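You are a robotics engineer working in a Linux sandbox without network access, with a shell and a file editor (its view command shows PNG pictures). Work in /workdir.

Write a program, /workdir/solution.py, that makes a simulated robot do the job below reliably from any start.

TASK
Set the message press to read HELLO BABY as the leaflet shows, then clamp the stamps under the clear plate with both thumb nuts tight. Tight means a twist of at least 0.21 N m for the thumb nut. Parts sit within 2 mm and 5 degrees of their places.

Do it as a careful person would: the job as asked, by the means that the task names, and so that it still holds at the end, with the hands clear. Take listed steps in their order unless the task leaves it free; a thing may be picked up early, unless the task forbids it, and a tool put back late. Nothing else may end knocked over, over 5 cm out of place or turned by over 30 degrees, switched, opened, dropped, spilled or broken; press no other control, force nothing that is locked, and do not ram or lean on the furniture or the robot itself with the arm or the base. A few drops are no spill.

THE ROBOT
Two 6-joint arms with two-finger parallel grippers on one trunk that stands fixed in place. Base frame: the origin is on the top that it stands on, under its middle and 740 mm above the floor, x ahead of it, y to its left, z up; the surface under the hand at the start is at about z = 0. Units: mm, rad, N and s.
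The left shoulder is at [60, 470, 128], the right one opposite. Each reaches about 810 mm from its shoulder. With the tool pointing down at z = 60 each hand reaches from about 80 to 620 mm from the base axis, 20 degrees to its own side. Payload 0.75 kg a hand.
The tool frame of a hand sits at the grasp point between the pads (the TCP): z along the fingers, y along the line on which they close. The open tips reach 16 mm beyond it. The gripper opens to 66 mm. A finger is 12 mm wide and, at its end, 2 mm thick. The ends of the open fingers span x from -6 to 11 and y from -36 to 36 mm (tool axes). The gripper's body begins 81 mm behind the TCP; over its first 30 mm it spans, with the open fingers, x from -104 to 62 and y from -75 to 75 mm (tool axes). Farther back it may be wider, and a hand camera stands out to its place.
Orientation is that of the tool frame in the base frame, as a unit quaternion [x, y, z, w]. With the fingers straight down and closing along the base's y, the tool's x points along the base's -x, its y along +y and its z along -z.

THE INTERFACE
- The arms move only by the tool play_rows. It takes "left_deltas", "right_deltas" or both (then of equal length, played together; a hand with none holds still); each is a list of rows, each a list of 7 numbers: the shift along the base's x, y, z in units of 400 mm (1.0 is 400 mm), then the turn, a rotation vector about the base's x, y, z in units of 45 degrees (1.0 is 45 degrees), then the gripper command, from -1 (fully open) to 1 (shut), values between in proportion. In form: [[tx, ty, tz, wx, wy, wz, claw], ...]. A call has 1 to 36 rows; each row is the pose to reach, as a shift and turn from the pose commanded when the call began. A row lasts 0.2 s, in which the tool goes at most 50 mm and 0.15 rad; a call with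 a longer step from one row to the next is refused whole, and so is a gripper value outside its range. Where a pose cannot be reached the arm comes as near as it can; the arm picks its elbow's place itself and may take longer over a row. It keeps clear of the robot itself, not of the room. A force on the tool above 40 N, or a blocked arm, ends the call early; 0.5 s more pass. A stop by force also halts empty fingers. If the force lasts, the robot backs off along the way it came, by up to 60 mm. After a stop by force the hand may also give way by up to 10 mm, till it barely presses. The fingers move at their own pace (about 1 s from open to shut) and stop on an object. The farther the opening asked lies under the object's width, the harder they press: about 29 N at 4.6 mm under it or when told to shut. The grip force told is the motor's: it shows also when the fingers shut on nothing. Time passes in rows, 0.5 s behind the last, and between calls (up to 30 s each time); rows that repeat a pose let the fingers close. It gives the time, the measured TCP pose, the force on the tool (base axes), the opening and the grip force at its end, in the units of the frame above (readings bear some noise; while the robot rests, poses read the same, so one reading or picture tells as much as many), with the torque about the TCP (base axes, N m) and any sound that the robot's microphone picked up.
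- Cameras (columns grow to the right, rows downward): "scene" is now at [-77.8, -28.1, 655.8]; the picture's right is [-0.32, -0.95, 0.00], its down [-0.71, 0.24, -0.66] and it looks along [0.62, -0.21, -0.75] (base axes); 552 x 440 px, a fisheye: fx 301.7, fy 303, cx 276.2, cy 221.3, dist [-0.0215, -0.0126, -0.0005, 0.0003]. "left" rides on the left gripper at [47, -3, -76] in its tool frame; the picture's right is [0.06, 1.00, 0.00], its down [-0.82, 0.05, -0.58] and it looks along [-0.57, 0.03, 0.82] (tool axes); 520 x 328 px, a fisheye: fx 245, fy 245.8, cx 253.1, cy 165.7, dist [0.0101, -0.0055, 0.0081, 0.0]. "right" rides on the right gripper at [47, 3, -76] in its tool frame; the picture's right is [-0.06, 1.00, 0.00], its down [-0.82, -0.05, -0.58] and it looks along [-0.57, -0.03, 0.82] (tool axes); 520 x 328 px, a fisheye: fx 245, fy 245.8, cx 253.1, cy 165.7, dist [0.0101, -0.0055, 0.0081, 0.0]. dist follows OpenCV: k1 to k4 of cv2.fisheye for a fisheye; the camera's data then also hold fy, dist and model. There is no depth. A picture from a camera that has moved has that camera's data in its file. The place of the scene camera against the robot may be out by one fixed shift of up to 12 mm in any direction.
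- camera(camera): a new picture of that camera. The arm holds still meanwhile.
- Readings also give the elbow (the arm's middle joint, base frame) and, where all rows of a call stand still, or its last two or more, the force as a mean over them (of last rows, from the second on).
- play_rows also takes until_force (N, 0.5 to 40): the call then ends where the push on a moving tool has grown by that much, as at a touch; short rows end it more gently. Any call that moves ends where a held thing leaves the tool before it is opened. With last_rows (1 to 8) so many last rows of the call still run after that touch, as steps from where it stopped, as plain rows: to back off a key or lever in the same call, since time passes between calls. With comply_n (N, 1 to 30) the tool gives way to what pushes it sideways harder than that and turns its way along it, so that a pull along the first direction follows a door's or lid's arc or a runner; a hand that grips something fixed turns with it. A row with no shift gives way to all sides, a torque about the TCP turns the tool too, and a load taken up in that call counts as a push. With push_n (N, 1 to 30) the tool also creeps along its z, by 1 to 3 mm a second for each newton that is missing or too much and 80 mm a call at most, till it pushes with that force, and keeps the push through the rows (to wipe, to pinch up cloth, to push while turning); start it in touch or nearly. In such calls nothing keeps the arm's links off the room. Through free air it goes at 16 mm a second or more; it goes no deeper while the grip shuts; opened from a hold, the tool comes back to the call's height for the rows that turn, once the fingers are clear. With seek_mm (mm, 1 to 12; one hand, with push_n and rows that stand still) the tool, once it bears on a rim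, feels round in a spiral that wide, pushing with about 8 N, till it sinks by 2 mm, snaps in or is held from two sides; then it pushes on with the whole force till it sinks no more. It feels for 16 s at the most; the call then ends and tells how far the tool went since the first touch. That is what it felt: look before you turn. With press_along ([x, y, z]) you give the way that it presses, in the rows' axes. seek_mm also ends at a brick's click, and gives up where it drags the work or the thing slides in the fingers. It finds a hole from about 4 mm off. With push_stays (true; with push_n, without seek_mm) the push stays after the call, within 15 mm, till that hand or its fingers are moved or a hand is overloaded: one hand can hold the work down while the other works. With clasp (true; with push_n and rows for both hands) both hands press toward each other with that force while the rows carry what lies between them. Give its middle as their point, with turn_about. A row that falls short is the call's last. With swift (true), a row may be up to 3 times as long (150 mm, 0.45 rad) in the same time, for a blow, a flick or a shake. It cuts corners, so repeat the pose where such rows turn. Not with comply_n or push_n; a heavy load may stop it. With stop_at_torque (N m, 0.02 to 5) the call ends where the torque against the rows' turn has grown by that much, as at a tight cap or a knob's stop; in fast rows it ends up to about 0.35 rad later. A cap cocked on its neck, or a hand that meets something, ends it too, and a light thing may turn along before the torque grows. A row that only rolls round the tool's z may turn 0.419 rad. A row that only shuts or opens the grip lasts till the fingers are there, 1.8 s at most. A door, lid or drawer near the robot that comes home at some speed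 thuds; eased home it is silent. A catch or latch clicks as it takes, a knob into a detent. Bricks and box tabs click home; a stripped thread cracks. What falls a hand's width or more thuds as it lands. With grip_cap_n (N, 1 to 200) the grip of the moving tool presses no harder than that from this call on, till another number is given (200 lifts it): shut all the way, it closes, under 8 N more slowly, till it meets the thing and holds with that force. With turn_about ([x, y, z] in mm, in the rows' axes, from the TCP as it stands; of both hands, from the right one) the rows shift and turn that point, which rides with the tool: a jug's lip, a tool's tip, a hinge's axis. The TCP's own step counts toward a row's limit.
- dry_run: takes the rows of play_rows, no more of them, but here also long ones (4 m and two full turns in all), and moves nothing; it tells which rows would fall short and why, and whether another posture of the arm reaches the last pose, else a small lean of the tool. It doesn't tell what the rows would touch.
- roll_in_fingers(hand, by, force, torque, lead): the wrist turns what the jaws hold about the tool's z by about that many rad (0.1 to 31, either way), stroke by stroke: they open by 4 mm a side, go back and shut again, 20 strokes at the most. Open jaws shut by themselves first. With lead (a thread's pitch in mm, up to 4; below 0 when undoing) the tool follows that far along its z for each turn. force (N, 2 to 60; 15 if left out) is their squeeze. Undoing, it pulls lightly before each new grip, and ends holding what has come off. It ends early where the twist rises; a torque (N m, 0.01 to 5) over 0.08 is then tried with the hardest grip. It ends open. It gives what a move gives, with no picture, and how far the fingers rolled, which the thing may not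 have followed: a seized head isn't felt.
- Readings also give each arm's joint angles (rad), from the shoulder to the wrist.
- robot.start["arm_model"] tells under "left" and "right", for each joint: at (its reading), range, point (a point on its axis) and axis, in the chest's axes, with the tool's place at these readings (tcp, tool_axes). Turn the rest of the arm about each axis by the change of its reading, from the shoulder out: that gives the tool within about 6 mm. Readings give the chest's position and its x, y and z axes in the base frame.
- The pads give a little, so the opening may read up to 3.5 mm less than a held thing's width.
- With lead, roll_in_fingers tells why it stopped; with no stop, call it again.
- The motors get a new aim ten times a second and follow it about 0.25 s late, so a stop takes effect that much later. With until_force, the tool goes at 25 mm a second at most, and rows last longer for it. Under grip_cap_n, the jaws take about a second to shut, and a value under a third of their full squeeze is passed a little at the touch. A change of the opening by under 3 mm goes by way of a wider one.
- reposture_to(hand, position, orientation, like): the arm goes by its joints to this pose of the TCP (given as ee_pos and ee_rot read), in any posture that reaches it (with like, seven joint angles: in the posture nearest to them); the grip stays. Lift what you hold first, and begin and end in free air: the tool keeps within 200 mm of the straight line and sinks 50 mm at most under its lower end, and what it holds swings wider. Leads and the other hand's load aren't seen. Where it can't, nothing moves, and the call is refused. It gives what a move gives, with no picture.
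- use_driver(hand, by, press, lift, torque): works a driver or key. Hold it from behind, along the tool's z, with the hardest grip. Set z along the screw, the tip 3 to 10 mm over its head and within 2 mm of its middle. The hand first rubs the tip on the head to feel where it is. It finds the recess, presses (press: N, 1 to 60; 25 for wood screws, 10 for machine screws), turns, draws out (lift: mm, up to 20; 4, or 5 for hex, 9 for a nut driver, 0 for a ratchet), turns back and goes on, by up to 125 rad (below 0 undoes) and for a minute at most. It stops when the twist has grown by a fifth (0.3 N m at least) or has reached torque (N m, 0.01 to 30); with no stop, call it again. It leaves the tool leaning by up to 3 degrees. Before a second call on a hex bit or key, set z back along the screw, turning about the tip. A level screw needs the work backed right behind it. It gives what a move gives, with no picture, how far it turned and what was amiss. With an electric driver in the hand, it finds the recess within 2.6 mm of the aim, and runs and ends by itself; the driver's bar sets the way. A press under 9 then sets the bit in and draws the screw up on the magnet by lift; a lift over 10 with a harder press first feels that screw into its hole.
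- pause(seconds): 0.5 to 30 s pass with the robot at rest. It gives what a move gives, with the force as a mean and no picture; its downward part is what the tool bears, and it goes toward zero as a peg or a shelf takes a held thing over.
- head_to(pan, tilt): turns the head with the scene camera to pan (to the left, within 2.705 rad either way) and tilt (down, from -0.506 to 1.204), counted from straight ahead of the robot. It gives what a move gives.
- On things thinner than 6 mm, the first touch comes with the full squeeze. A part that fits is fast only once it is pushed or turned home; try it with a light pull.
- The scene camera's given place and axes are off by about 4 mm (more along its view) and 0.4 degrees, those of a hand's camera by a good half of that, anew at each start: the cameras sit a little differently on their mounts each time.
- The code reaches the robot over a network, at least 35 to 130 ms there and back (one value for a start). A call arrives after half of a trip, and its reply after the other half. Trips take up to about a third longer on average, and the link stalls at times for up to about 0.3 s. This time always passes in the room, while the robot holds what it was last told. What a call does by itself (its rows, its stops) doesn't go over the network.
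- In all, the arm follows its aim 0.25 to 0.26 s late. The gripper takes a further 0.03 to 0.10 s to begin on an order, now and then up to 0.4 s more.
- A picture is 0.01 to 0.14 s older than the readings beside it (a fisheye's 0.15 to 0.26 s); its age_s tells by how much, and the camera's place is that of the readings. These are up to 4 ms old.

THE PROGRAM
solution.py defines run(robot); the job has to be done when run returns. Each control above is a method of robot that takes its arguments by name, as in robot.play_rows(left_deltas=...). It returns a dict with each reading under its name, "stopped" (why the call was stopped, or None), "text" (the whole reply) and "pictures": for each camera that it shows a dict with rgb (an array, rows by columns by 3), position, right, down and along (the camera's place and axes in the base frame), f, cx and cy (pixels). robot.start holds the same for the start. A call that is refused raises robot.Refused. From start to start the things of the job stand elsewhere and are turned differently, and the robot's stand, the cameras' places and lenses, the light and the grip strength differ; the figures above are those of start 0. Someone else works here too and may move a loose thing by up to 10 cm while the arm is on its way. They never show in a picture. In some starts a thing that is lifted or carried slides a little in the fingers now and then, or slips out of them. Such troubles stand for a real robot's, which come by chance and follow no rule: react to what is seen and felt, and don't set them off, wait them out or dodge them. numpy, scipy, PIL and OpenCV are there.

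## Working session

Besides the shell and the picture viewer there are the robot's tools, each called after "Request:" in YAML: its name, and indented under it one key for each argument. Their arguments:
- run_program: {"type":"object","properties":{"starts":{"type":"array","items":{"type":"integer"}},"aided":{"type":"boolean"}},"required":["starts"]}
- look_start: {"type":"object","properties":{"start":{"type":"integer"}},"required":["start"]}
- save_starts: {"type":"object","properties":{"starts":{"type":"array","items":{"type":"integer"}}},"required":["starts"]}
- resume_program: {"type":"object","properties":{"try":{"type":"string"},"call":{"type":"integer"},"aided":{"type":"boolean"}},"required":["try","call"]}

Start 0 reads:
t: 0.0
left_ee_pos: [331.4, 122.7, 242.4]
left_ee_rot: [0.003, 1.0, 0.008, -0.007]
left_ft_force: [-1.0, 1.0, -0.4]
left_moment: [0.01, 0.01, 0.04]
left_grip_width: 66.1
left_finger_force: 0.0
left_joint angles: [0.908, 0.311, 0.0, 1.103, 0.002, 1.747, 0.899]
left_elbow: [150.0, 353.3, 396.3]
right_ee_pos: [325.0, -138.3, 255.7]
right_ee_rot: [-0.002, 1.0, -0.01, -0.006]
right_ft_force: [-0.4, -0.7, 0.1]
right_moment: [0.03, -0.02, 0.04]
right_grip_width: 66.1
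right_finger_force: 0.0
right_joint angles: [0.897, 0.257, 0.0, 1.138, -0.002, 1.77, 0.892]
right_elbow: [145.0, -365.4, 402.3]
chest position: [-0.1, -0.1, 128.1]
chest axes: [[1.0, -0.0002, 0.0], [0.0002, 1.0, 0.0], [0.0, 0.0, 1.0]]
head pan, tilt: [-0.33, 0.852]
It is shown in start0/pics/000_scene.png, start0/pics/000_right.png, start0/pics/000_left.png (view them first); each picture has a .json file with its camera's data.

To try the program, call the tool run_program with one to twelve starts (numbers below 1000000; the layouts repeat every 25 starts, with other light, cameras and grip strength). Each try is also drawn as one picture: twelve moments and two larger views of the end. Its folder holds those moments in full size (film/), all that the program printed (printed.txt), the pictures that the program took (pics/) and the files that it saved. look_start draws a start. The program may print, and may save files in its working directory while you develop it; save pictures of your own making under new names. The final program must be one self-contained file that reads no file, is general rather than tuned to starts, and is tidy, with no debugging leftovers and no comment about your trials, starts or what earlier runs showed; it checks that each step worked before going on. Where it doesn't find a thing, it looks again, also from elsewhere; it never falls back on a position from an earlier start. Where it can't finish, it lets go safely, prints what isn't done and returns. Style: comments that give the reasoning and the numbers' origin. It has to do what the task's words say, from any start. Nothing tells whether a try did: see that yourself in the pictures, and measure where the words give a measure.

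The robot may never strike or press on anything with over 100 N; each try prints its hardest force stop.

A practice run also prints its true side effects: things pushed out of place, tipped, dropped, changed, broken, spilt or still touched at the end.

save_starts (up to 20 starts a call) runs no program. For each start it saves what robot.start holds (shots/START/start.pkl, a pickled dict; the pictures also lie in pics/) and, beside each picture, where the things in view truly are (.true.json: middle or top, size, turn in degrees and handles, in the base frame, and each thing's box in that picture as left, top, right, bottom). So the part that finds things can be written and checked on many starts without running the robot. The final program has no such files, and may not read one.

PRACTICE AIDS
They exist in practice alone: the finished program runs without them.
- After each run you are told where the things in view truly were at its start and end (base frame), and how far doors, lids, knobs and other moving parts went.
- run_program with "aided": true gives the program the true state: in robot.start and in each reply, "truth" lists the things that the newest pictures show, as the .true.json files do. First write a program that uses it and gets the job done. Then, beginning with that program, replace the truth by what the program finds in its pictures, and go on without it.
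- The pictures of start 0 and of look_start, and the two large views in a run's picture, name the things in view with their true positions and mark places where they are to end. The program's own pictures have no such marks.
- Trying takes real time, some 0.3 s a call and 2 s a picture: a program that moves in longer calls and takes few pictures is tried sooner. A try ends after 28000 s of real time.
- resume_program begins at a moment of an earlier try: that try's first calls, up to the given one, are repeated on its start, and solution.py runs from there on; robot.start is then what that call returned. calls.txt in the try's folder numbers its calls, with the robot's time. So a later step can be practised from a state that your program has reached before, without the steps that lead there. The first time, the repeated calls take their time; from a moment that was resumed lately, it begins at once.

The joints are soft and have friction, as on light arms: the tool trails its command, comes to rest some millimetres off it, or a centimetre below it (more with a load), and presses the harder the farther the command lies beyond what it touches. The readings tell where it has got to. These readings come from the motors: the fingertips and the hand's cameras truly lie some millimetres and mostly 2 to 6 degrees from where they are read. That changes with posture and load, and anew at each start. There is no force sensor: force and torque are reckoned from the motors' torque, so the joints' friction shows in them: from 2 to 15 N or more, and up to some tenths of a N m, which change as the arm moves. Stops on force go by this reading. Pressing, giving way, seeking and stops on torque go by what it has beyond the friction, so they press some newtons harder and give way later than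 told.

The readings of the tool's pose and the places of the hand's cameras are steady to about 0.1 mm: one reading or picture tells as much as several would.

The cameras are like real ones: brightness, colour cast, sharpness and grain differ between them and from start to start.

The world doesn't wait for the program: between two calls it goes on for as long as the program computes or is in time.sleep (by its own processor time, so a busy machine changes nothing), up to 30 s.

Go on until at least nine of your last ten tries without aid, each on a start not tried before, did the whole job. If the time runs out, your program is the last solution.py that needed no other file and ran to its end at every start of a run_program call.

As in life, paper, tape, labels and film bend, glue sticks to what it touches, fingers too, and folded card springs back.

```bash
cd /workdir; ls -laR . | head -50; cat start0/pics/*.json; nproc; free -g; python3 -c "import cv2,scipy,numpy;print(cv2.__version__,scipy.__version__,numpy.__version__)"
```

```text
.:
total 16
drwxr-xr-x  4 agent agent 4096 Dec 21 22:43 .
drwxr-xr-x 22 root  root  4096 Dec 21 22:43 ..
drwxr-xr-x  2 agent agent 4096 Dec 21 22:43 pics
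drwxr-xr-x  3 agent agent 4096 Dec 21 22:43 start0

./pics:
total 8
drwxr-xr-x 2 agent agent 4096 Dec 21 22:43 .
drwxr-xr-x 4 agent agent 4096 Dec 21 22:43 ..

./start0:
total 12
drwxr-xr-x 3 agent agent 4096 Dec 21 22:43 .
drwxr-xr-x 4 agent agent 4096 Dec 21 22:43 ..
drwxr-xr-x 2 agent agent 4096 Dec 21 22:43 pics

./start0/pics:
total 788
drwxr-xr-x 2 agent agent   4096 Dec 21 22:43 .
drwxr-xr-x 3 agent agent   4096 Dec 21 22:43 ..
-rw-r--r-- 1 agent agent    268 Jan  1  1970 000_left.json
-rw-r--r-- 1 agent agent 224541 Jan  1  1970 000_left.png
-rw-r--r-- 1 agent agent    271 Jan  1  1970 000_right.json
-rw-r--r-- 1 agent agent 228309 Jan  1  1970 000_right.png
-rw-r--r-- 1 agent agent    273 Jan  1  1970 000_scene.json
-rw-r--r-- 1 agent agent 329205 Jan  1  1970 000_scene.png
{"position": [286.0, 118.2, 319.0], "right": [-0.0523, 0.9985, 0.0152], "down": [0.8243, 0.0346, 0.5651], "along": [0.5638, 0.0422, -0.8249], "f": 245.0, "cx": 253.1, "cy": 165.7, "fy": 245.8, "dist": [0.0101, -0.0055, 0.0081, 0.0], "model": "fisheye", "age_s": 0.198}{"position": [278.4, -133.6, 331.6], "right": [0.0557, 0.9983, -0.0197], "down": [0.8234, -0.0348, 0.5664], "along": [0.5647, -0.0477, -0.8239], "f": 245.0, "cx": 253.1, "cy": 165.7, "fy": 245.8, "dist": [0.0101, -0.0055, 0.0081, 0.0], "model": "fisheye", "age_s": 0.242}{"position": [-77.8, -28.1, 655.8], "right": [-0.3234, -0.9463, 0.0], "down": [-0.7116, 0.2432, -0.6592], "along": [0.6238, -0.2132, -0.752], "f": 301.7, "cx": 276.2, "cy": 221.3, "fy": 303.0, "dist": [-0.0215, -0.0126, -0.0005, 0.0003], "model": "fisheye", "age_s": 0.185}2
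               total        used        free      shared  buff/cache   available
Mem:               3           0           3           0           0           3
Swap:              0           0           0
4.12.0 1.16.1 2.3.5
```

View /workdir/start0/pics/000_scene.png

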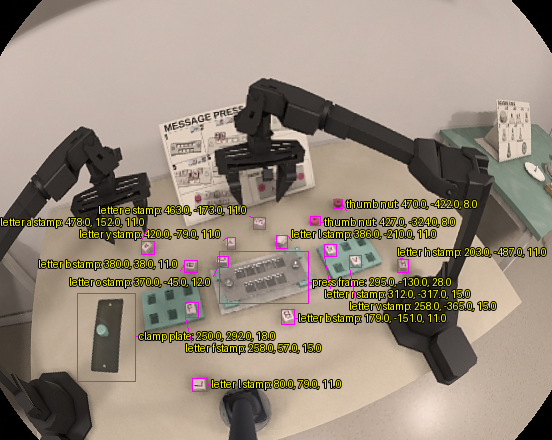

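View /workdir/start0/pics/000_right.png

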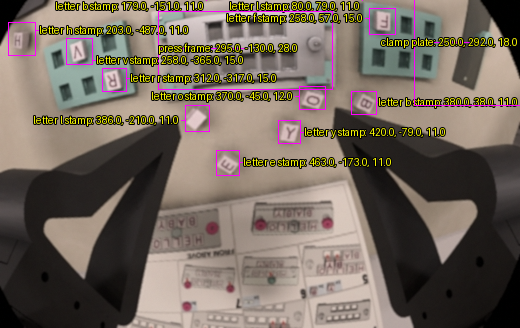

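View /workdir/start0/pics/000_left.png

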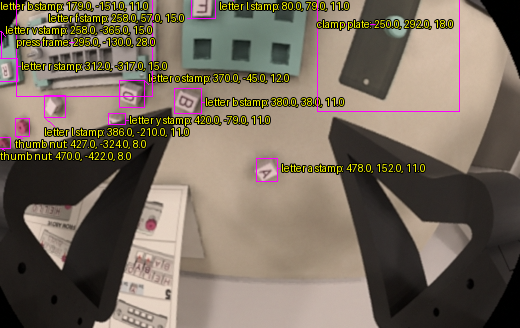

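Request:
save_starts:
  starts: [0,1,2,3,4,5,6,7,8,9,10,11,12,13,14,15,16,17,18,19]

```text
shots/0: start.pkl, pics/000_scene.true.json, pics/000_right.true.json, pics/000_left.true.json
shots/1: start.pkl, pics/000_scene.true.json, pics/000_right.true.json, pics/000_left.true.json
shots/2: start.pkl, pics/000_scene.true.json, pics/000_right.true.json, pics/000_left.true.json
shots/3: start.pkl, pics/000_scene.true.json, pics/000_right.true.json, pics/000_left.true.json
shots/4: start.pkl, pics/000_scene.true.json, pics/000_right.true.json, pics/000_left.true.json
shots/5: start.pkl, pics/000_scene.true.json, pics/000_right.true.json, pics/000_left.true.json
shots/6: start.pkl, pics/000_scene.true.json, pics/000_right.true.json, pics/000_left.true.json
shots/7: start.pkl, pics/000_scene.true.json, pics/000_right.true.json, pics/000_left.true.json
shots/8: start.pkl, pics/000_scene.true.json, pics/000_right.true.json, pics/000_left.true.json
shots/9: start.pkl, pics/000_scene.true.json, pics/000_right.true.json, pics/000_left.true.json
shots/10: start.pkl, pics/000_scene.true.json, pics/000_right.true.json, pics/000_left.true.json
shots/11: start.pkl, pics/000_scene.true.json, pics/000_right.true.json, pics/000_left.true.json
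shots/12: start.pkl, pics/000_scene.true.json, pics/000_right.true.json, pics/000_left.true.json
shots/13: start.pkl, pics/000_scene.true.json, pics/000_right.true.json, pics/000_left.true.json
shots/14: start.pkl, pics/000_scene.true.json, pics/000_right.true.json, pics/000_left.true.json
shots/15: start.pkl, pics/000_scene.true.json, pics/000_right.true.json, pics/000_left.true.json
shots/16: start.pkl, pics/000_scene.true.json, pics/000_right.true.json, pics/000_left.true.json
shots/17: start.pkl, pics/000_scene.true.json, pics/000_right.true.json, pics/000_left.true.json
shots/18: start.pkl, pics/000_scene.true.json, pics/000_right.true.json, pics/000_left.true.json
shots/19: start.pkl, pics/000_scene.true.json, pics/000_right.true.json, pics/000_left.true.json
```

Request:
look_start:
  start: 1

```text
t: 0.0
left_ee_pos: [322.2, 145.6, 256.7]
left_ee_rot: [0.003, 1.0, 0.009, -0.007]
left_ft_force: [-0.2, -0.7, -0.2]
left_moment: [-0.02, 0.03, 0.0]
left_grip_width: 66.0
left_finger_force: 0.0
left_joint angles: [0.892, 0.229, 0.0, 1.176, 0.0, 1.759, 0.885]
left_elbow: [140.3, 369.9, 407.4]
right_ee_pos: [323.8, -136.8, 219.3]
right_ee_rot: [-0.003, 1.0, -0.008, -0.008]
right_ft_force: [-0.3, 0.0, 0.4]
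right_moment: [0.01, -0.05, 0.01]
right_grip_width: 66.2
right_finger_force: 0.1
right_joint angles: [0.901, 0.243, 0.0, 1.283, 0.003, 1.639, 0.892]
right_elbow: [143.0, -371.8, 402.9]
chest position: [-0.0, -0.1, 128.0]
chest axes: [[1.0, -0.0002, 0.0], [0.0002, 1.0, 0.0], [0.0, 0.0, 1.0]]
head pan, tilt: [0.136, 1.037]
pictures: runs/002_start1/pics/000_scene.png, runs/002_start1/pics/000_right.png, runs/002_start1/pics/000_left.png
```

```bash
cd /workdir; ls -R shots/0; cat shots/0/pics/000_scene.true.json; echo; python3 -c "
import pickle
s=pickle.load(open('shots/0/start.pkl','rb'))
for k,v in s.items():
    if k=='pictures':
        for c,p in v.items(): print(c,{a:(b if a!='rgb' else b.shape) for a,b in p.items()})
    else: print(k,v)
"
```

```text
shots/0:
pics
start.pkl

shots/0/pics:
000_left.json
000_left.png
000_left.true.json
000_right.json
000_right.png
000_right.true.json
000_scene.json
000_scene.png
000_scene.true.json
{"time_s": 0.0, "things": [{"name": "letter b stamp", "centre": [380.0, 38.0, 11.0], "size": [22.0, 26.0, 22.0], "yaw": -23.0, "tilt": 0, "foot_top_z": [0.0, 22.0], "box": [184, 260, 197, 272]}, {"name": "letter o stamp", "centre": [370.0, -45.0, 12.0], "size": [22.0, 26.0, 22.0], "yaw": -19.0, "tilt": 13, "foot_top_z": [-1.0, 26.0], "box": [217, 256, 228, 267]}, {"name": "letter y stamp", "centre": [420.0, -79.0, 11.0], "size": [22.0, 26.0, 22.0], "yaw": 75.0, "tilt": 0, "foot_top_z": [0.0, 22.0], "box": [227, 237, 235, 249]}, {"name": "letter l stamp", "centre": [80.0, 79.0, 11.0], "size": [22.0, 26.0, 22.0], "yaw": -13.0, "tilt": 0, "foot_top_z": [0.0, 22.0], "box": [192, 378, 207, 391]}, {"name": "letter a stamp", "centre": [478.0, 152.0, 11.0], "size": [22.0, 26.0, 22.0], "yaw": 36.0, "tilt": 0, "foot_top_z": [0.0, 22.0], "box": [141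, 241, 154, 254]}, {"name": "letter e stamp", "centre": [463.0, -173.0, 11.0], "size": [22.0, 26.0, 22.0], "yaw": 138.0, "tilt": 0, "foot_top_z": [0.0, 22.0], "box": [253, 217, 265, 229]}, {"name": "letter l stamp", "centre": [386.0, -210.0, 11.0], "size": [22.0, 26.0, 22.0], "yaw": 56.0, "tilt": 90, "foot_top_z": [0.0, 22.0], "box": [276, 235, 287, 248]}, {"name": "letter h stamp", "centre": [203.0, -487.0, 11.0], "size": [22.0, 26.0, 22.0], "yaw": -114.0, "tilt": 0, "foot_top_z": [0.0, 22.0], "box": [397, 259, 408, 272]}, {"name": "letter b stamp", "centre": [179.0, -151.0, 11.0], "size": [22.0, 26.0, 22.0], "yaw": 93.0, "tilt": 0, "foot_top_z": [0.0, 22.0], "box": [281, 309, 294, 324]}, {"name": "clamp plate", "centre": [250.0, 292.0, 18.0], "size": [198.0, 78.0, 35.0], "yaw": -10.0, "tilt": 0, "foot_top_z": [0.0, 35.0], "box": [77, 293, 135, 381]}, {"name": "thumb nut", "centre": [427.0, -324.0, 8.0], "size": [28.0, 28.0, 15.0], "yaw": -52.0, "tilt": 0, "foot_top_z": [0.0, 15.0], "box": [310, 216, 320, 225]}, {"name": "thumb nut", "centre": [470.0, -422.0, 8.0], "size": [28.0, 28.0, 15.0], "yaw": 123.0, "tilt": 0, "foot_top_z": [0.0, 15.0], "box": [333, 199, 342, 208]}, {"name": "press frame", "centre": [295.0, -130.0, 28.0], "size": [200.0, 88.0, 41.0], "yaw": -90.0, "tilt": 0, "foot_top_z": [8.0, 49.0], "box": [219, 251, 308, 303]}, {"name": "letter f stamp", "centre": [258.0, 57.0, 15.0], "size": [22.0, 26.0, 22.0], "yaw": -90.0, "tilt": 0, "foot_top_z": [4.0, 26.0], "box": [185, 302, 198, 317]}, {"name": "letter r stamp", "centre": [312.0, -317.0, 15.0], "size": [22.0, 26.0, 22.0], "yaw": -90.0, "tilt": 0, "foot_top_z": [4.0, 26.0], "box": [324, 244, 336, 256]}, {"name": "letter v stamp", "centre": [258.0, -365.0, 15.0], "size": [22.0, 26.0, 22.0], "yaw": -90.0,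 "tilt": 0, "foot_top_z": [4.0, 26.0], "box": [349, 255, 361, 267]}]}
stopped None
text t: 0.0
left_ee_pos: [331.4, 122.7, 242.4]
left_ee_rot: [0.003, 1.0, 0.008, -0.007]
left_ft_force: [-1.0, 1.0, -0.4]
left_moment: [0.01, 0.01, 0.04]
left_grip_width: 66.1
left_finger_force: 0.0
left_joint angles: [0.908, 0.311, 0.0, 1.103, 0.002, 1.747, 0.899]
left_elbow: [150.0, 353.3, 396.3]
right_ee_pos: [325.0, -138.3, 255.7]
right_ee_rot: [-0.002, 1.0, -0.01, -0.006]
right_ft_force: [-0.4, -0.7, 0.1]
right_moment: [0.03, -0.02, 0.04]
right_grip_width: 66.1
right_finger_force: 0.0
right_joint angles: [0.897, 0.257, 0.0, 1.138, -0.002, 1.77, 0.892]
right_elbow: [145.0, -365.4, 402.3]
chest position: [-0.1, -0.1, 128.1]
chest axes: [[1.0, -0.0002, 0.0], [0.0002, 1.0, 0.0], [0.0, 0.0, 1.0]]
head pan, tilt: [-0.33, 0.852]
t 0.0
left_ee_pos [331.4, 122.7, 242.4]
left_ee_rot [0.003, 1.0, 0.008, -0.007]
left_ft_force [-1.0, 1.0, -0.4]
left_moment [0.01, 0.01, 0.04]
left_grip_width 66.1
left_finger_force 0.0
left_joint angles [0.908, 0.311, 0.0, 1.103, 0.002, 1.747, 0.899]
left_elbow [150.0, 353.3, 396.3]
right_ee_pos [325.0, -138.3, 255.7]
right_ee_rot [-0.002, 1.0, -0.01, -0.006]
right_ft_force [-0.4, -0.7, 0.1]
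right_moment [0.03, -0.02, 0.04]
right_grip_width 66.1
right_finger_force 0.0
right_joint angles [0.897, 0.257, 0.0, 1.138, -0.002, 1.77, 0.892]
right_elbow [145.0, -365.4, 402.3]
chest position [-0.1, -0.1, 128.1]
chest axes [[1.0, -0.0002, 0.0], [0.0002, 1.0, 0.0], [0.0, 0.0, 1.0]]
head pan, tilt [-0.33, 0.852]
scene {'position': array([-77.8, -28.1, 655.8]), 'right': array([-0.3234, -0.9463,  0.    ]), 'down': array([-0.7116,  0.2432, -0.6592]), 'along': array([ 0.6238, -0.2132, -0.752 ]), 'f': 301.7, 'cx': 276.2, 'cy': 221.3, 'fy': 303.0, 'dist': array([-0.0215, -0.0126, -0.0005,  0.0003]), 'model': 'fisheye', 'age_s': 0.185, 'rgb': (440, 552, 3)}
right {'position': array([ 278.4, -133.6,  331.6]), 'right': array([ 0.0557,  0.9983, -0.0197]), 'down': array([ 0.8234, -0.0348,  0.5664]), 'along': array([ 0.5647, -0.0477, -0.8239]), 'f': 245.0, 'cx': 253.1, 'cy': 165.7, 'fy': 245.8, 'dist': array([ 0.0101, -0.0055,  0.0081,  0.    ]), 'model': 'fisheye', 'age_s': 0.242, 'rgb': (328, 520, 3)}
left {'position': array([286. , 118.2, 319. ]), 'right': array([-0.0523,  0.9985,  0.0152]), 'down': array([0.8243, 0.0346, 0.5651]), 'along': array([ 0.5638,  0.0422, -0.8249]), 'f': 245.0, 'cx': 253.1, 'cy': 165.7, 'fy': 245.8, 'dist': array([ 0.0101, -0.0055,  0.0081,  0.    ]), 'model': 'fisheye', 'age_s': 0.198, 'rgb': (328, 520, 3)}
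arm_model {'left': {'at': [0.90687, 0.31084, 0.0, 1.1034, 0.00157, 1.74777, 0.89972], 'range': [[-3.05433, 3.05433], [-1.81514, 1.22173], [0.0, 0.0], [0.03491, 3.10669], [-3.05433, 3.05433], [-1.8326, 2.19911], [-3.05433, 3.05433]], 'point': [[60.0, 470.0, -48.0], [60.0, 470.0, 0.0], [60.0, 470.0, 0.0], [151.5, 353.1, 267.5], [273.2, 197.5, 298.7], [334.1, 119.7, 314.3], [332.6, 121.3, 209.5]], 'axis': [[0.0, 0.0, -1.0], [0.7875, 0.6163, 0.0], [0.0, 0.0, 0.0], [0.7875, 0.6163, 0.0], [-0.6087, 0.7779, -0.156], [0.7877, 0.6161, -0.0016], [0.0138, -0.0151, 0.9998]], 'slides': [False, False, False, False, False, False, False], 'tcp': [331.4, 122.7, 114.5], 'tool_axes': [[-0.9999, 0.0065, 0.0131], [0.0067, 0.9999, 0.015], [-0.0131, 0.0151, -0.9998]]}, 'right': {'at': [0.8978, 0.25674, 0.0, 1.13848, -0.00175, 1.76907, 0.89204], 'range': [[-3.05433, 3.05433], [-1.81514, 1.22173], [0.0, 0.0], [0.03491, 3.10669], [-3.05433, 3.05433], [-1.8326, 2.19911], [-3.05433, 3.05433]], 'point': [[60.0, -470.0, -48.0], [60.0, -470.0, 0.0], [60.0, -470.0, 0.0], [143.4, -365.4, 275.1], [266.1, -211.4, 310.0], [327.5, -134.4, 327.5], [326.2, -136.4, 222.8]], 'axis': [[0.0, 0.0, 1.0], [-0.7819, 0.6234, 0.0], [0.0, 0.0, 0.0], [-0.7819, 0.6234, 0.0], [0.6138, 0.7699, 0.1747], [-0.7817, 0.6236, -0.0018], [-0.0127, -0.0188, -0.9997]], 'slides': [False, False, False, False, False, False, False], 'tcp': [325.1, -138.2, 127.8], 'tool_axes': [[-0.9999, -0.0045, 0.012], [-0.0047, 0.9998, -0.0188], [-0.0119, -0.0188, -0.9998]]}}
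```

View /workdir/runs/002_start1/pics/000_scene.png

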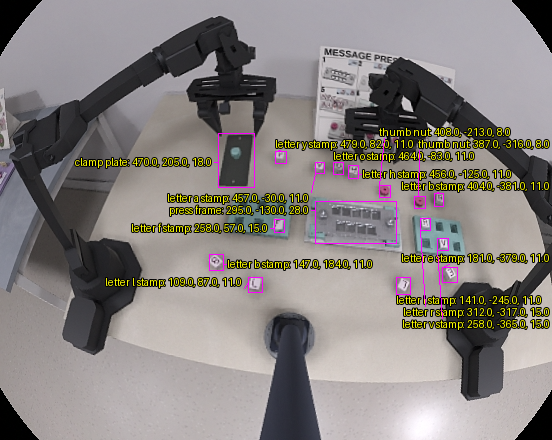

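Request:
save_starts:
  starts: [20,21,22,23,24,25,26,27,28,29,30,31,32,33,34,35,36,37,38,39]

```text
shots/20: start.pkl, pics/000_scene.true.json, pics/000_right.true.json, pics/000_left.true.json
shots/21: start.pkl, pics/000_scene.true.json, pics/000_right.true.json, pics/000_left.true.json
shots/22: start.pkl, pics/000_scene.true.json, pics/000_right.true.json, pics/000_left.true.json
shots/23: start.pkl, pics/000_scene.true.json, pics/000_right.true.json, pics/000_left.true.json
shots/24: start.pkl, pics/000_scene.true.json, pics/000_right.true.json, pics/000_left.true.json
shots/25: start.pkl, pics/000_scene.true.json, pics/000_right.true.json, pics/000_left.true.json
shots/26: start.pkl, pics/000_scene.true.json, pics/000_right.true.json, pics/000_left.true.json
shots/27: start.pkl, pics/000_scene.true.json, pics/000_right.true.json, pics/000_left.true.json
shots/28: start.pkl, pics/000_scene.true.json, pics/000_right.true.json, pics/000_left.true.json
shots/29: start.pkl, pics/000_scene.true.json, pics/000_right.true.json, pics/000_left.true.json
shots/30: start.pkl, pics/000_scene.true.json, pics/000_right.true.json, pics/000_left.true.json
shots/31: start.pkl, pics/000_scene.true.json, pics/000_right.true.json, pics/000_left.true.json
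shots/32: start.pkl, pics/000_scene.true.json, pics/000_right.true.json, pics/000_left.true.json
shots/33: start.pkl, pics/000_scene.true.json, pics/000_right.true.json, pics/000_left.true.json
shots/34: start.pkl, pics/000_scene.true.json, pics/000_right.true.json, pics/000_left.true.json
shots/35: start.pkl, pics/000_scene.true.json, pics/000_right.true.json, pics/000_left.true.json
shots/36: start.pkl, pics/000_scene.true.json, pics/000_right.true.json, pics/000_left.true.json
shots/37: start.pkl, pics/000_scene.true.json, pics/000_right.true.json, pics/000_left.true.json
shots/38: start.pkl, pics/000_scene.true.json, pics/000_right.true.json, pics/000_left.true.json
shots/39: start.pkl, pics/000_scene.true.json, pics/000_right.true.json, pics/000_left.true.json
```

```bash
cd /workdir; cat > lst.py <<'E'
import json,sys,pickle
for s in map(int,sys.argv[1:]):
    T={}
    for c in ['scene','left','right']:
        for t in json.load(open(f'shots/{s}/pics/000_{c}.true.json'))['things']:
            T[(t['name'],tuple(t['centre']))]=t
    st=pickle.load(open(f'shots/{s}/start.pkl','rb'))
    print('==',s,st['head pan, tilt'],st['pictures']['scene']['position'],st['chest position'])
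    print('  '+'; '.join(f"{t['name'].replace('letter ','').replace(' stamp','')} {int(t['centre'][0])},{int(t['centre'][1])},{int(t['centre'][2])} y{int(t['yaw'])}"+(f" TILT{t['tilt']}" if t['tilt'] else '') for k,t in sorted(T.items())))
E
python3 lst.py $(seq 0 19)
```

```text
== 0 [-0.33, 0.852] [-77.8 -28.1 655.8] [-0.1, -0.1, 128.1]
  clamp plate 250,292,18 y-10; a 478,152,11 y36; b 179,-151,11 y93; b 380,38,11 y-23; e 463,-173,11 y138; f 258,57,15 y-90; h 203,-487,11 y-114; l 80,79,11 y-13; l 386,-210,11 y56 TILT90; o 370,-45,12 y-19 TILT13; r 312,-317,15 y-90; v 258,-365,15 y-90; y 420,-79,11 y75; press frame 295,-130,28 y-90; thumb nut 427,-324,8 y-52; thumb nut 470,-422,8 y123
== 1 [0.136, 1.037] [-86.6  10.1 640.8] [-0.0, -0.1, 128.0]
  clamp plate 470,205,18 y6; a 457,-30,11 y83; b 147,184,11 y147; b 404,-381,11 y76; e 181,-379,11 y116; f 258,57,15 y-90; h 456,-125,11 y-103; l 109,87,11 y-92; l 141,-245,11 y64; o 464,-83,11 y81; r 312,-317,15 y-90; v 258,-365,15 y-90; y 479,82,11 y-96; press frame 295,-130,28 y-90; thumb nut 387,-316,8 y130; thumb nut 408,-213,8 y55
== 2 [0.222, 0.96] [-82.2  17.6 646.8] [-0.1, -0.1, 128.0]
  clamp plate 330,245,18 y90; leaflet 512,-85,133 y-89; a 20,180,11 y8; b 253,43,11 y154; b 294,-115,11 y172; e 368,-304,11 y-128; f 108,157,15 y-90; h -77,-162,11 y-31; l 254,319,11 y106; l 259,-58,11 y119; o 270,110,11 y128; r 162,-217,15 y-90; v 108,-265,15 y-90; y 327,42,11 y-104; thumb nut -15,-135,8 y33; thumb nut 323,-40,8 y26
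== 3 [-0.115, 0.883] [-75.8  -9.8 653.1] [-0.0, 0.1, 128.0]
  clamp plate 451,362,18 y121; a 61,302,11 y-178; b 334,189,11 y134; b 420,-216,11 y134; e 420,71,11 y131; f 208,207,15 y-90; h 424,-121,11 y-29; l 224,-371,11 y-122; l 365,52,11 y-81; o 86,134,11 y86; r 262,-167,15 y-90; v 208,-215,15 y-90; y 244,166,11 y-4 TILT90; press frame 245,20,28 y-90; thumb nut 80,-174,8 y144; thumb nut 311,-299,8 y5
== 4 [-0.178, 0.752] [-69.  -16.3 664.7] [-0.0, 0.1, 127.9]
  clamp plate 405,119,18 y-85; a 483,33,11 y-13; b 234,-487,11 y-151; b 423,-48,11 y-116; e 283,10,11 y-139; f 258,57,15 y-90; h 128,-204,11 y60; l 252,216,11 y-156; l 487,-229,11 y-123; o 416,-172,11 y34; r 312,-317,15 y-90; v 258,-365,15 y-90; y 75,70,11 y-4; press frame 295,-130,28 y-90; thumb nut 194,-288,8 y-105; thumb nut 497,-86,8 y-93
== 5 [0.143, 1.201] [-99.9   8.6 629.8] [0.0, 0.0, 128.0]
  clamp plate 316,184,18 y-90; leaflet 547,15,133 y-91; a 316,-51,11 y61; b 1,284,11 y-5; b 3,-177,11 y-25; e 307,-234,11 y175; f 158,207,15 y-90; h 405,-90,11 y-39; l 201,-122,11 y120; l 294,345,11 y98; o 119,344,11 y42; r 212,-167,15 y-90; y 249,399,11 y118; press frame 195,20,28 y-90; thumb nut 79,-16,8 y-171; thumb nut 287,-175,8 y-142
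== 6 [-0.452, 1.201] [-105.4  -26.5  629.9] [0.1, 0.1, 128.1]
  clamp plate 556,132,18 y172; a 454,-74,11 y61; b 176,272,11 y82; b 407,-274,11 y-77; e 469,-371,11 y165; f 258,57,15 y-90; h 485,-426,11 y72; l 92,59,11 y-87; l 410,-343,11 y171; o 402,-35,11 y129; r 312,-317,15 y-90; v 258,-365,15 y-90; y 265,250,11 y-133; press frame 295,-130,28 y-90; thumb nut 403,-105,8 y-175; thumb nut 484,-181,8 y-106
== 7 [-0.188, 0.836] [-73.8 -16.4 657.1] [0.1, -0.0, 127.9]
  clamp plate 438,194,18 y-87; a 438,-89,11 y67; b 224,-485,11 y-123; b 386,44,11 y-100; e 408,-223,11 y75; f 258,57,15 y-90; h 495,-348,11 y120; l 287,237,11 y80; l 415,-367,11 y131; o 175,37,11 y100; r 312,-317,15 y-90; v 258,-365,15 y-90; y 80,86,11 y-115; press frame 295,-130,28 y-90; thumb nut 171,-319,8 y-95; thumb nut 418,-19,8 y-123
== 8 [-0.302, 1.14] [-97.1 -19.5 633.7] [-0.2, 0.1, 128.1]
  clamp plate 396,185,18 y-90; leaflet 568,-149,133 y-96; a 133,143,11 y-67; b 342,-235,11 y-78; b 376,34,11 y-67; e 136,-274,11 y-125; f 208,107,15 y-90; h 137,-337,11 y-93; l 41,-220,11 y59; l 54,84,11 y-152; o 15,157,11 y27; r 262,-267,15 y-90; y 342,2,11 y140 TILT90; press frame 245,-80,28 y-90; thumb nut 273,-428,8 y151; thumb nut 393,-407,8 y-101
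== 9 [0.29, 0.728] [-70.1  26.8 667.1] [0.0, 0.0, 128.0]
  clamp plate 368,312,18 y-58; leaflet 588,26,133 y-95; a 327,-3,11 y59; b 24,211,11 y-158; b 346,-118,11 y127; e 420,70,11 y134; f 208,157,15 y-90; h 386,-309,11 y99; l 376,-44,11 y104; l 410,-132,11 y116; o 126,341,11 y73; r 262,-217,15 y-90; y 342,72,11 y22 TILT90; press frame 245,-30,28 y-90; thumb nut 357,-208,8 y-90; thumb nut 485,-241,8 y135
== 10 [0.037, 0.955] [-80.    3.  647.2] [-0.1, -0.0, 127.9]
  clamp plate 409,35,18 y-108; a 345,-188,11 y-126; b 117,183,11 y-124; b 424,-471,11 y-145; e 346,-383,11 y31; f 208,57,15 y-90; h 340,-307,11 y72; l 181,13,11 y-55 TILT90; l 422,-259,11 y43; o 122,-84,11 y154; r 262,-317,15 y-90; v 208,-365,15 y-90; y 284,257,11 y-166; press frame 245,-130,28 y-90; thumb nut 114,-285,8 y-78; thumb nut 477,-360,8 y68
== 11 [-0.133, 0.977] [-82.2 -10.4 645.3] [0.1, 0.1, 128.0]
  clamp plate 393,357,18 y-28; a 308,-31,11 y-52; b 6,-271,11 y-156; b 331,77,11 y-16; e 331,-143,11 y-119; f 158,207,15 y-90; h 285,-292,11 y-27; l 154,-366,11 y-130; l 202,163,11 y49; o 417,150,11 y101; r 212,-167,15 y-90; v 158,-215,15 y-90; y 185,383,11 y21; press frame 195,20,28 y-90; thumb nut 395,-278,8 y-69; thumb nut 396,-218,8 y-38
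== 12 [-0.51, 1.201] [-107.   -29.5  629.9] [0.0, 0.0, 128.0]
  clamp plate 398,196,18 y98; leaflet 632,-55,133 y-89; a 400,-218,11 y158; b 169,235,11 y3; b 179,-326,11 y-171; e 372,-454,11 y6; f 258,57,15 y-90; h 387,-346,11 y67; l 326,-272,11 y-58; l 440,59,11 y-95; o 258,105,15 y-90; r 312,-317,15 y-90; y 148,95,11 y122; press frame 295,-130,28 y-90; thumb nut 122,-150,8 y91; thumb nut 450,-43,8 y-74
== 13 [0.318, 0.784] [-73.7  28.4 661.9] [0.0, 0.1, 127.8]
  clamp plate 480,176,18 y16; a 175,226,11 y-68; b 183,320,11 y-104; b 430,-83,11 y68; e 386,-369,11 y-138; f 258,157,15 y-90; h 401,-319,11 y115; l 93,130,11 y-147; l 276,-401,11 y1; o 146,4,11 y-68; r 312,-217,15 y-90; v 258,-265,15 y-90; y 397,30,11 y67; press frame 295,-30,28 y-90; thumb nut 144,-72,8 y8; thumb nut 435,-256,8 y-141
== 14 [-0.007, 1.068] [-8.850e+01 -4.000e-01  6.385e+02] [-0.1, -0.0, 128.0]
  clamp plate 220,237,18 y-159; a 442,-58,11 y111; b 374,-92,11 y-165; b 462,43,11 y-115; e 475,-381,11 y-59; f 258,57,15 y-90; h 475,-130,11 y89; l 140,-259,11 y129; l 420,-131,11 y-113; o 383,104,11 y125; r 312,-317,15 y-90; v 258,-365,15 y-90; y 355,36,11 y-46; press frame 295,-130,28 y-90; thumb nut 405,-503,8 y-130; thumb nut 476,-450,8 y2
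== 15 [0.159, 1.141] [-95.1  10.4 633.6] [0.3, 0.1, 128.0]
  clamp plate 372,234,18 y-5; leaflet 627,-176,133 y-91; a 429,-83,11 y-46; b 136,-316,11 y-114; b 432,-14,11 y167; e 405,-488,11 y116; f 258,57,15 y-90; h 373,-250,11 y-167; l 428,85,11 y171; l 440,-217,11 y5; o 176,64,11 y-51; r 312,-317,15 y-90; y 172,119,11 y-148; press frame 295,-130,28 y-90; thumb nut 86,-163,8 y76; thumb nut 480,42,8 y-174
== 16 [0.438, 1.124] [-99.2  28.5 634.7] [0.0, 0.0, 128.1]
  clamp plate 310,303,18 y-75; leaflet 510,78,133 y-96; a 55,213,11 y166; b 30,149,11 y-79; b 333,-233,11 y-129; e 80,-100,11 y-21; f 158,257,15 y-90; h 96,0,11 y120; l 338,144,11 y74; l 353,-106,11 y-82; o -37,373,11 y-78; v 158,-165,15 y-90; y 260,442,11 y-65; press frame 195,70,28 y-90; thumb nut 284,-111,8 y133; thumb nut 425,-175,8 y-86
== 17 [0.34, 1.201] [-102.8   20.3  629.8] [0.0, -0.1, 128.0]
  clamp plate 367,294,18 y-90; leaflet 568,-3,133 y-89; a 383,-19,11 y54; b 56,-169,11 y-118; b 419,132,11 y147; e 431,22,11 y-30; h 75,-295,11 y129; l 162,253,11 y-56; l 367,-139,11 y-164; o 218,155,12 y142 TILT17; r 262,-167,15 y-90; v 208,-215,15 y-90; y 75,98,11 y113; press frame 245,20,28 y-90; thumb nut 309,-158,8 y59; thumb nut 423,-290,8 y-161
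== 18 [-0.168, 1.079] [-90.1 -11.9 637.8] [-0.0, -0.1, 128.0]
  clamp plate 358,336,18 y-85; a 363,-5,11 y121; b 363,-286,11 y-68; b 378,154,11 y178; e 197,-328,11 y43; f 208,207,15 y-90; h 336,-141,11 y63; l 371,-351,11 y53; l 431,24,11 y102; o 272,380,11 y0; r 262,-167,15 y-90; v 208,-215,15 y-90; y 390,95,11 y-120; press frame 245,20,28 y-90; thumb nut 351,-235,8 y120; thumb nut 396,-160,8 y-53
== 19 [-0.044, 0.932] [-78.4  -3.6 649. ] [0.1, 0.0, 127.9]
  clamp plate 466,194,18 y-3; a 420,-42,11 y-163; b 109,76,11 y78; b 395,-199,11 y-70; e 457,-280,11 y99; f 258,157,15 y-90; h 247,-177,11 y-95; l 184,285,11 y-91; l 404,-280,11 y-19; o 405,45,11 y-67; r 312,-217,15 y-90; v 258,-265,15 y-90; y 510,14,11 y87; press frame 295,-30,28 y-90; thumb nut 164,-70,8 y-9; thumb nut 233,-399,8 y93
```

```bash
cd /workdir; python3 lst.py $(seq 20 27); mkdir -p v; python3 -c "
import pickle,cv2,numpy as np
for s in (0,1,2):
    st=pickle.load(open(f'shots/{s}/start.pkl','rb'))
    for c in ('scene','right','left'):
        im=st['pictures'][c]['rgb'][...,::-1]
        cv2.imwrite(f'v/s{s}_{c}.png',cv2.resize(im,None,fx=2.5,fy=2.5,interpolation=cv2.INTER_CUBIC))
"
```

```text
== 20 [0.134, 1.011] [-84.6  10.2 642.9] [-0.0, 0.1, 128.2]
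  clamp plate 545,241,18 y177; a 479,89,11 y-15; b 434,36,11 y148; b 486,-36,11 y-159; e 142,-117,11 y136; f 258,157,15 y-90; h 198,-361,11 y-13; l 370,132,11 y-58; l 388,-202,11 y31; o 94,110,11 y-143; r 312,-217,15 y-90; v 258,-265,15 y-90; y 285,320,11 y53; press frame 295,-30,28 y-90; thumb nut 179,-20,8 y107; thumb nut 394,-266,8 y-132
== 21 [0.145, 0.932] [-79.3  11.7 649. ] [0.1, 0.1, 128.1]
  clamp plate 364,365,18 y-90; leaflet 585,64,133 y-90; a 435,392,11 y-100; b 398,127,11 y-8; b 453,-77,11 y-110; e 326,-75,11 y144; h 362,32,11 y-72; l 213,-279,11 y118; l 370,183,11 y-159; o 346,107,11 y144; r 262,-67,15 y-90; v 208,-115,15 y-90; y 348,509,11 y-64; press frame 245,120,28 y-90; thumb nut 114,-20,8 y90; thumb nut 363,-158,8 y81
== 22 [0.496, 0.792] [-80.6  42.9 661. ] [-0.2, 0.2, 128.0]
  clamp plate 462,255,18 y176; a 468,9,11 y79; b 55,-89,11 y95; b 161,11,11 y-39; e 474,-98,11 y-19; f 258,157,15 y-90; h 400,-259,11 y-99; l 150,126,11 y-81; l 157,-266,11 y-95; o 248,333,11 y180; r 312,-217,15 y-90; v 258,-265,15 y-90; y 90,254,11 y-89; press frame 295,-30,28 y-90; thumb nut 126,-130,8 y-66; thumb nut 416,-74,8 y-151
== 23 [0.29, 0.977] [-84.8  22.4 645.3] [0.1, -0.2, 127.9]
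  clamp plate 436,117,18 y-69; a 455,-60,11 y46; b 328,334,11 y16; b 399,-216,11 y-119; e 414,-281,11 y-173; f 258,157,15 y-90; h 55,-196,11 y94; l 119,215,11 y10; l 168,-15,11 y-45; o 94,48,11 y-133; r 312,-217,15 y-90; v 258,-265,15 y-90; y 431,320,11 y143; thumb nut 112,-310,8 y-67; thumb nut 469,-122,8 y-124
== 24 [0.417, 0.934] [-85.5  33.  648.8] [0.1, 0.1, 128.0]
  clamp plate 419,245,18 y-78; a 76,294,11 y109; b 79,-62,11 y137; b 406,-20,11 y70; e 467,-134,11 y60; f 258,257,15 y-90; h 445,40,11 y-87; l 201,-254,11 y147; l 568,284,11 y-179; o 128,140,11 y165; r 312,-117,15 y-90; v 258,-165,15 y-90; y 177,177,11 y96; press frame 295,70,28 y-90; thumb nut 261,-343,8 y-72; thumb nut 450,-256,8 y-153
== 25 [-0.272, 1.201] [-101.5  -16.3  629.8] [0.0, 0.1, 128.0]
  clamp plate 250,292,18 y-10; leaflet 640,-170,133 y-85; a 478,152,11 y36; b 179,-151,11 y93; b 380,38,11 y-23; e 463,-173,11 y138; f 258,57,15 y-90; h 203,-487,11 y-114; l 80,79,11 y-13; l 386,-210,11 y56 TILT90; o 370,-45,12 y-19 TILT13; r 312,-317,15 y-90; y 420,-79,11 y75; press frame 295,-130,28 y-90; thumb nut 427,-324,8 y-52; thumb nut 470,-422,8 y123
== 26 [-0.534, 1.201] [-107.7  -30.9  629.8] [0.0, 0.0, 128.0]
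  clamp plate 470,205,18 y6; a 457,-30,11 y83; b 147,184,11 y147; b 404,-381,11 y76; e 181,-379,11 y116; f 258,57,15 y-90; h 456,-125,11 y-103; l 109,87,11 y-92; l 141,-245,11 y64; o 464,-83,11 y81; r 312,-317,15 y-90; v 258,-365,15 y-90; y 479,82,11 y-96; press frame 295,-130,28 y-90; thumb nut 387,-316,8 y130; thumb nut 408,-213,8 y55
== 27 [-0.246, 1.082] [-91.6 -17.2 637.6] [0.0, 0.2, 128.0]
  clamp plate 330,245,18 y90; leaflet 512,-85,133 y-89; a 20,180,11 y8; b 253,43,11 y154; b 294,-115,11 y172; e 368,-304,11 y-128; f 108,157,15 y-90; h -77,-162,11 y-31; l 254,319,11 y106; l 259,-58,11 y119; o 270,110,11 y128; r 162,-217,15 y-90; v 108,-265,15 y-90; y 327,42,11 y-104; thumb nut -15,-135,8 y33; thumb nut 323,-40,8 y26
```

View /workdir/v/s0_scene.png

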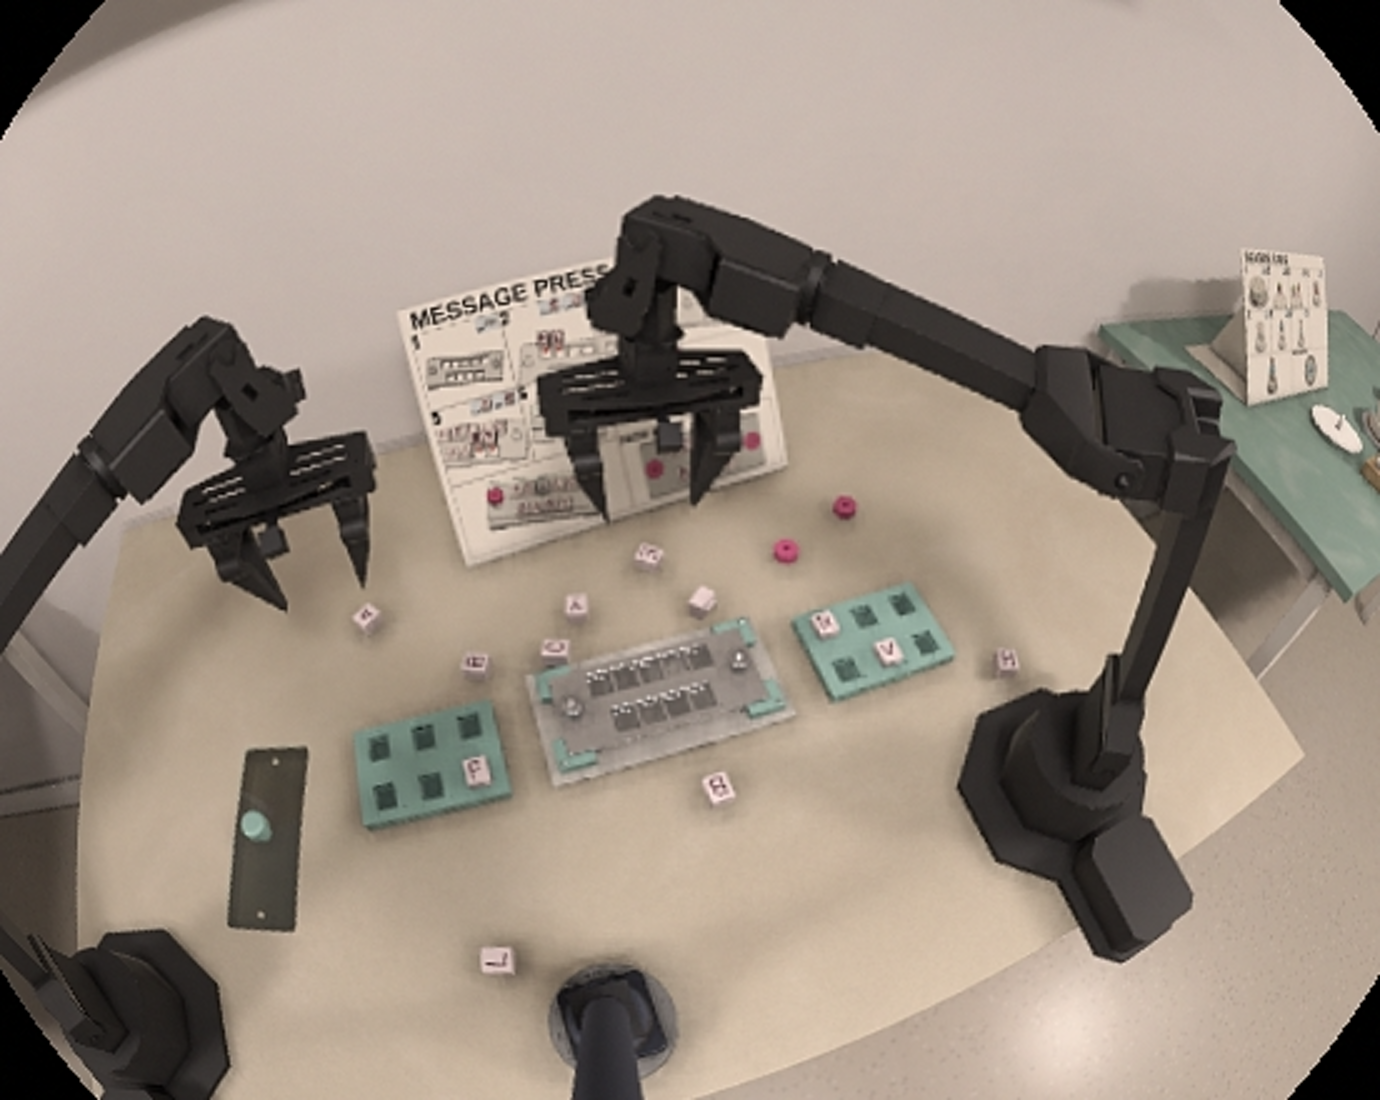

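View /workdir/v/s0_right.png

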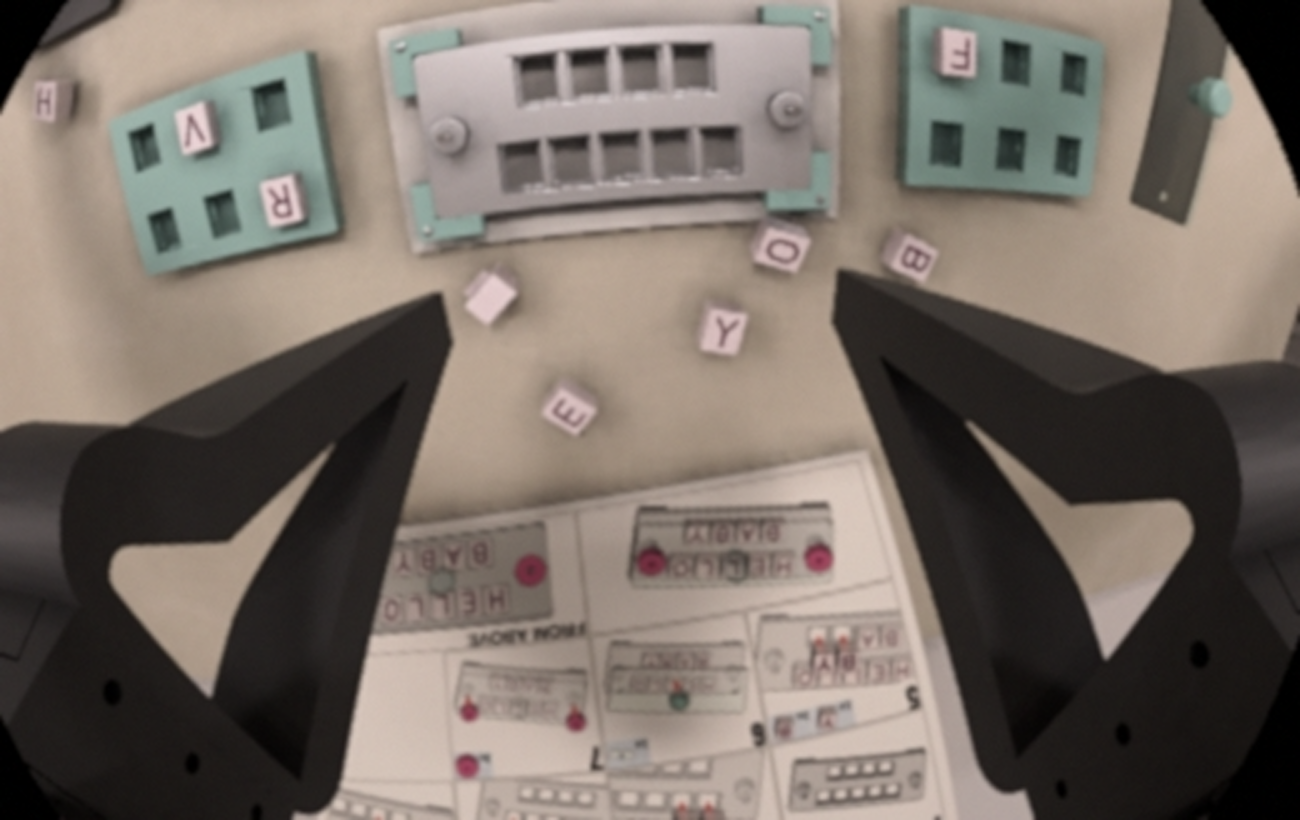

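```bash
cd /workdir; cat > solution.py <<'E'
import numpy as np, pickle, os, sys, time
from scipy.spatial.transform import Rotation as Rot
DOWN=Rot.from_quat([0,1,0,0])
def run(robot):
    print(os.getcwd(), sys.version, os.listdir('.'), os.path.exists('/workdir/lst.py'), os.cpu_count())
    print([a for a in dir(robot) if not a.startswith('__')])
    cmd={h:[np.array(robot.start[h+'_ee_pos']),Rot.from_quat(robot.start[h+'_ee_rot']),-1] for h in ('left','right')}
    log=[]
    def move(h,p,R,g=None,hold=2):
        p0,R0,g0=cmd[h]; g=g0 if g is None else g
        d=np.array(p)-p0; w=(R*R0.inv()).as_rotvec()
        n=int(max(1,np.ceil(np.linalg.norm(d)/35),np.ceil(np.linalg.norm(w)/0.12)))
        rows=[list(d*min(1,(i+1)/n)/400)+list(w*min(1,(i+1)/n)/(np.pi/4))+[g] for i in range(n+hold)]
        t=time.time()
        r=robot.play_rows(**{h+'_deltas':rows})
        cmd[h]=[np.array(p,float),R,g]
        print(h,'cmd',np.round(p,1),'got',r[h+'_ee_pos'],'rot err',np.degrees((Rot.from_quat(r[h+'_ee_rot'])*R.inv()).as_rotvec()).round(2),'F',r[h+'_ft_force'],r['stopped'],list(r['pictures']),round(time.time()-t,1))
        return r
    def pic(c):
        t=time.time()
        r=robot.camera(camera=c); log.append(r); print('pic',c,round(time.time()-t,1),list(r['pictures'])); return r
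    r=move('left',[300,330,280],DOWN)
    print(r['text'])
    move('right',[300,-400,280],DOWN)
    r=robot.head_to(pan=-0.2,tilt=0.85); print(r['text'])
    r=pic('scene'); print(r['text'])
    Ry=lambda a:Rot.from_euler('y',-a,degrees=True)
    for p in ([440,-170,230],[520,-100,220],[520,-170,220],[520,-240,220],[510,-240,150],[510,-170,150],[510,-100,150]):
        move('right',p,Ry(45)*DOWN); pic('right')
    move('right',[400,-130,200],DOWN)
    for p,a in (([300,-130,130],-30),([300,-130,80],0),([300,-190,75],0),([300,-70,75],0),([386,-210,45],0),([420,-79,45],0),([427,-324,45],0)):
        move('right',np.array(p)+[0,0,10],Ry(a)*DOWN); pic('right')
    pickle.dump(log,open('log.pkl','wb'))
E
```

```text
(no output)
```

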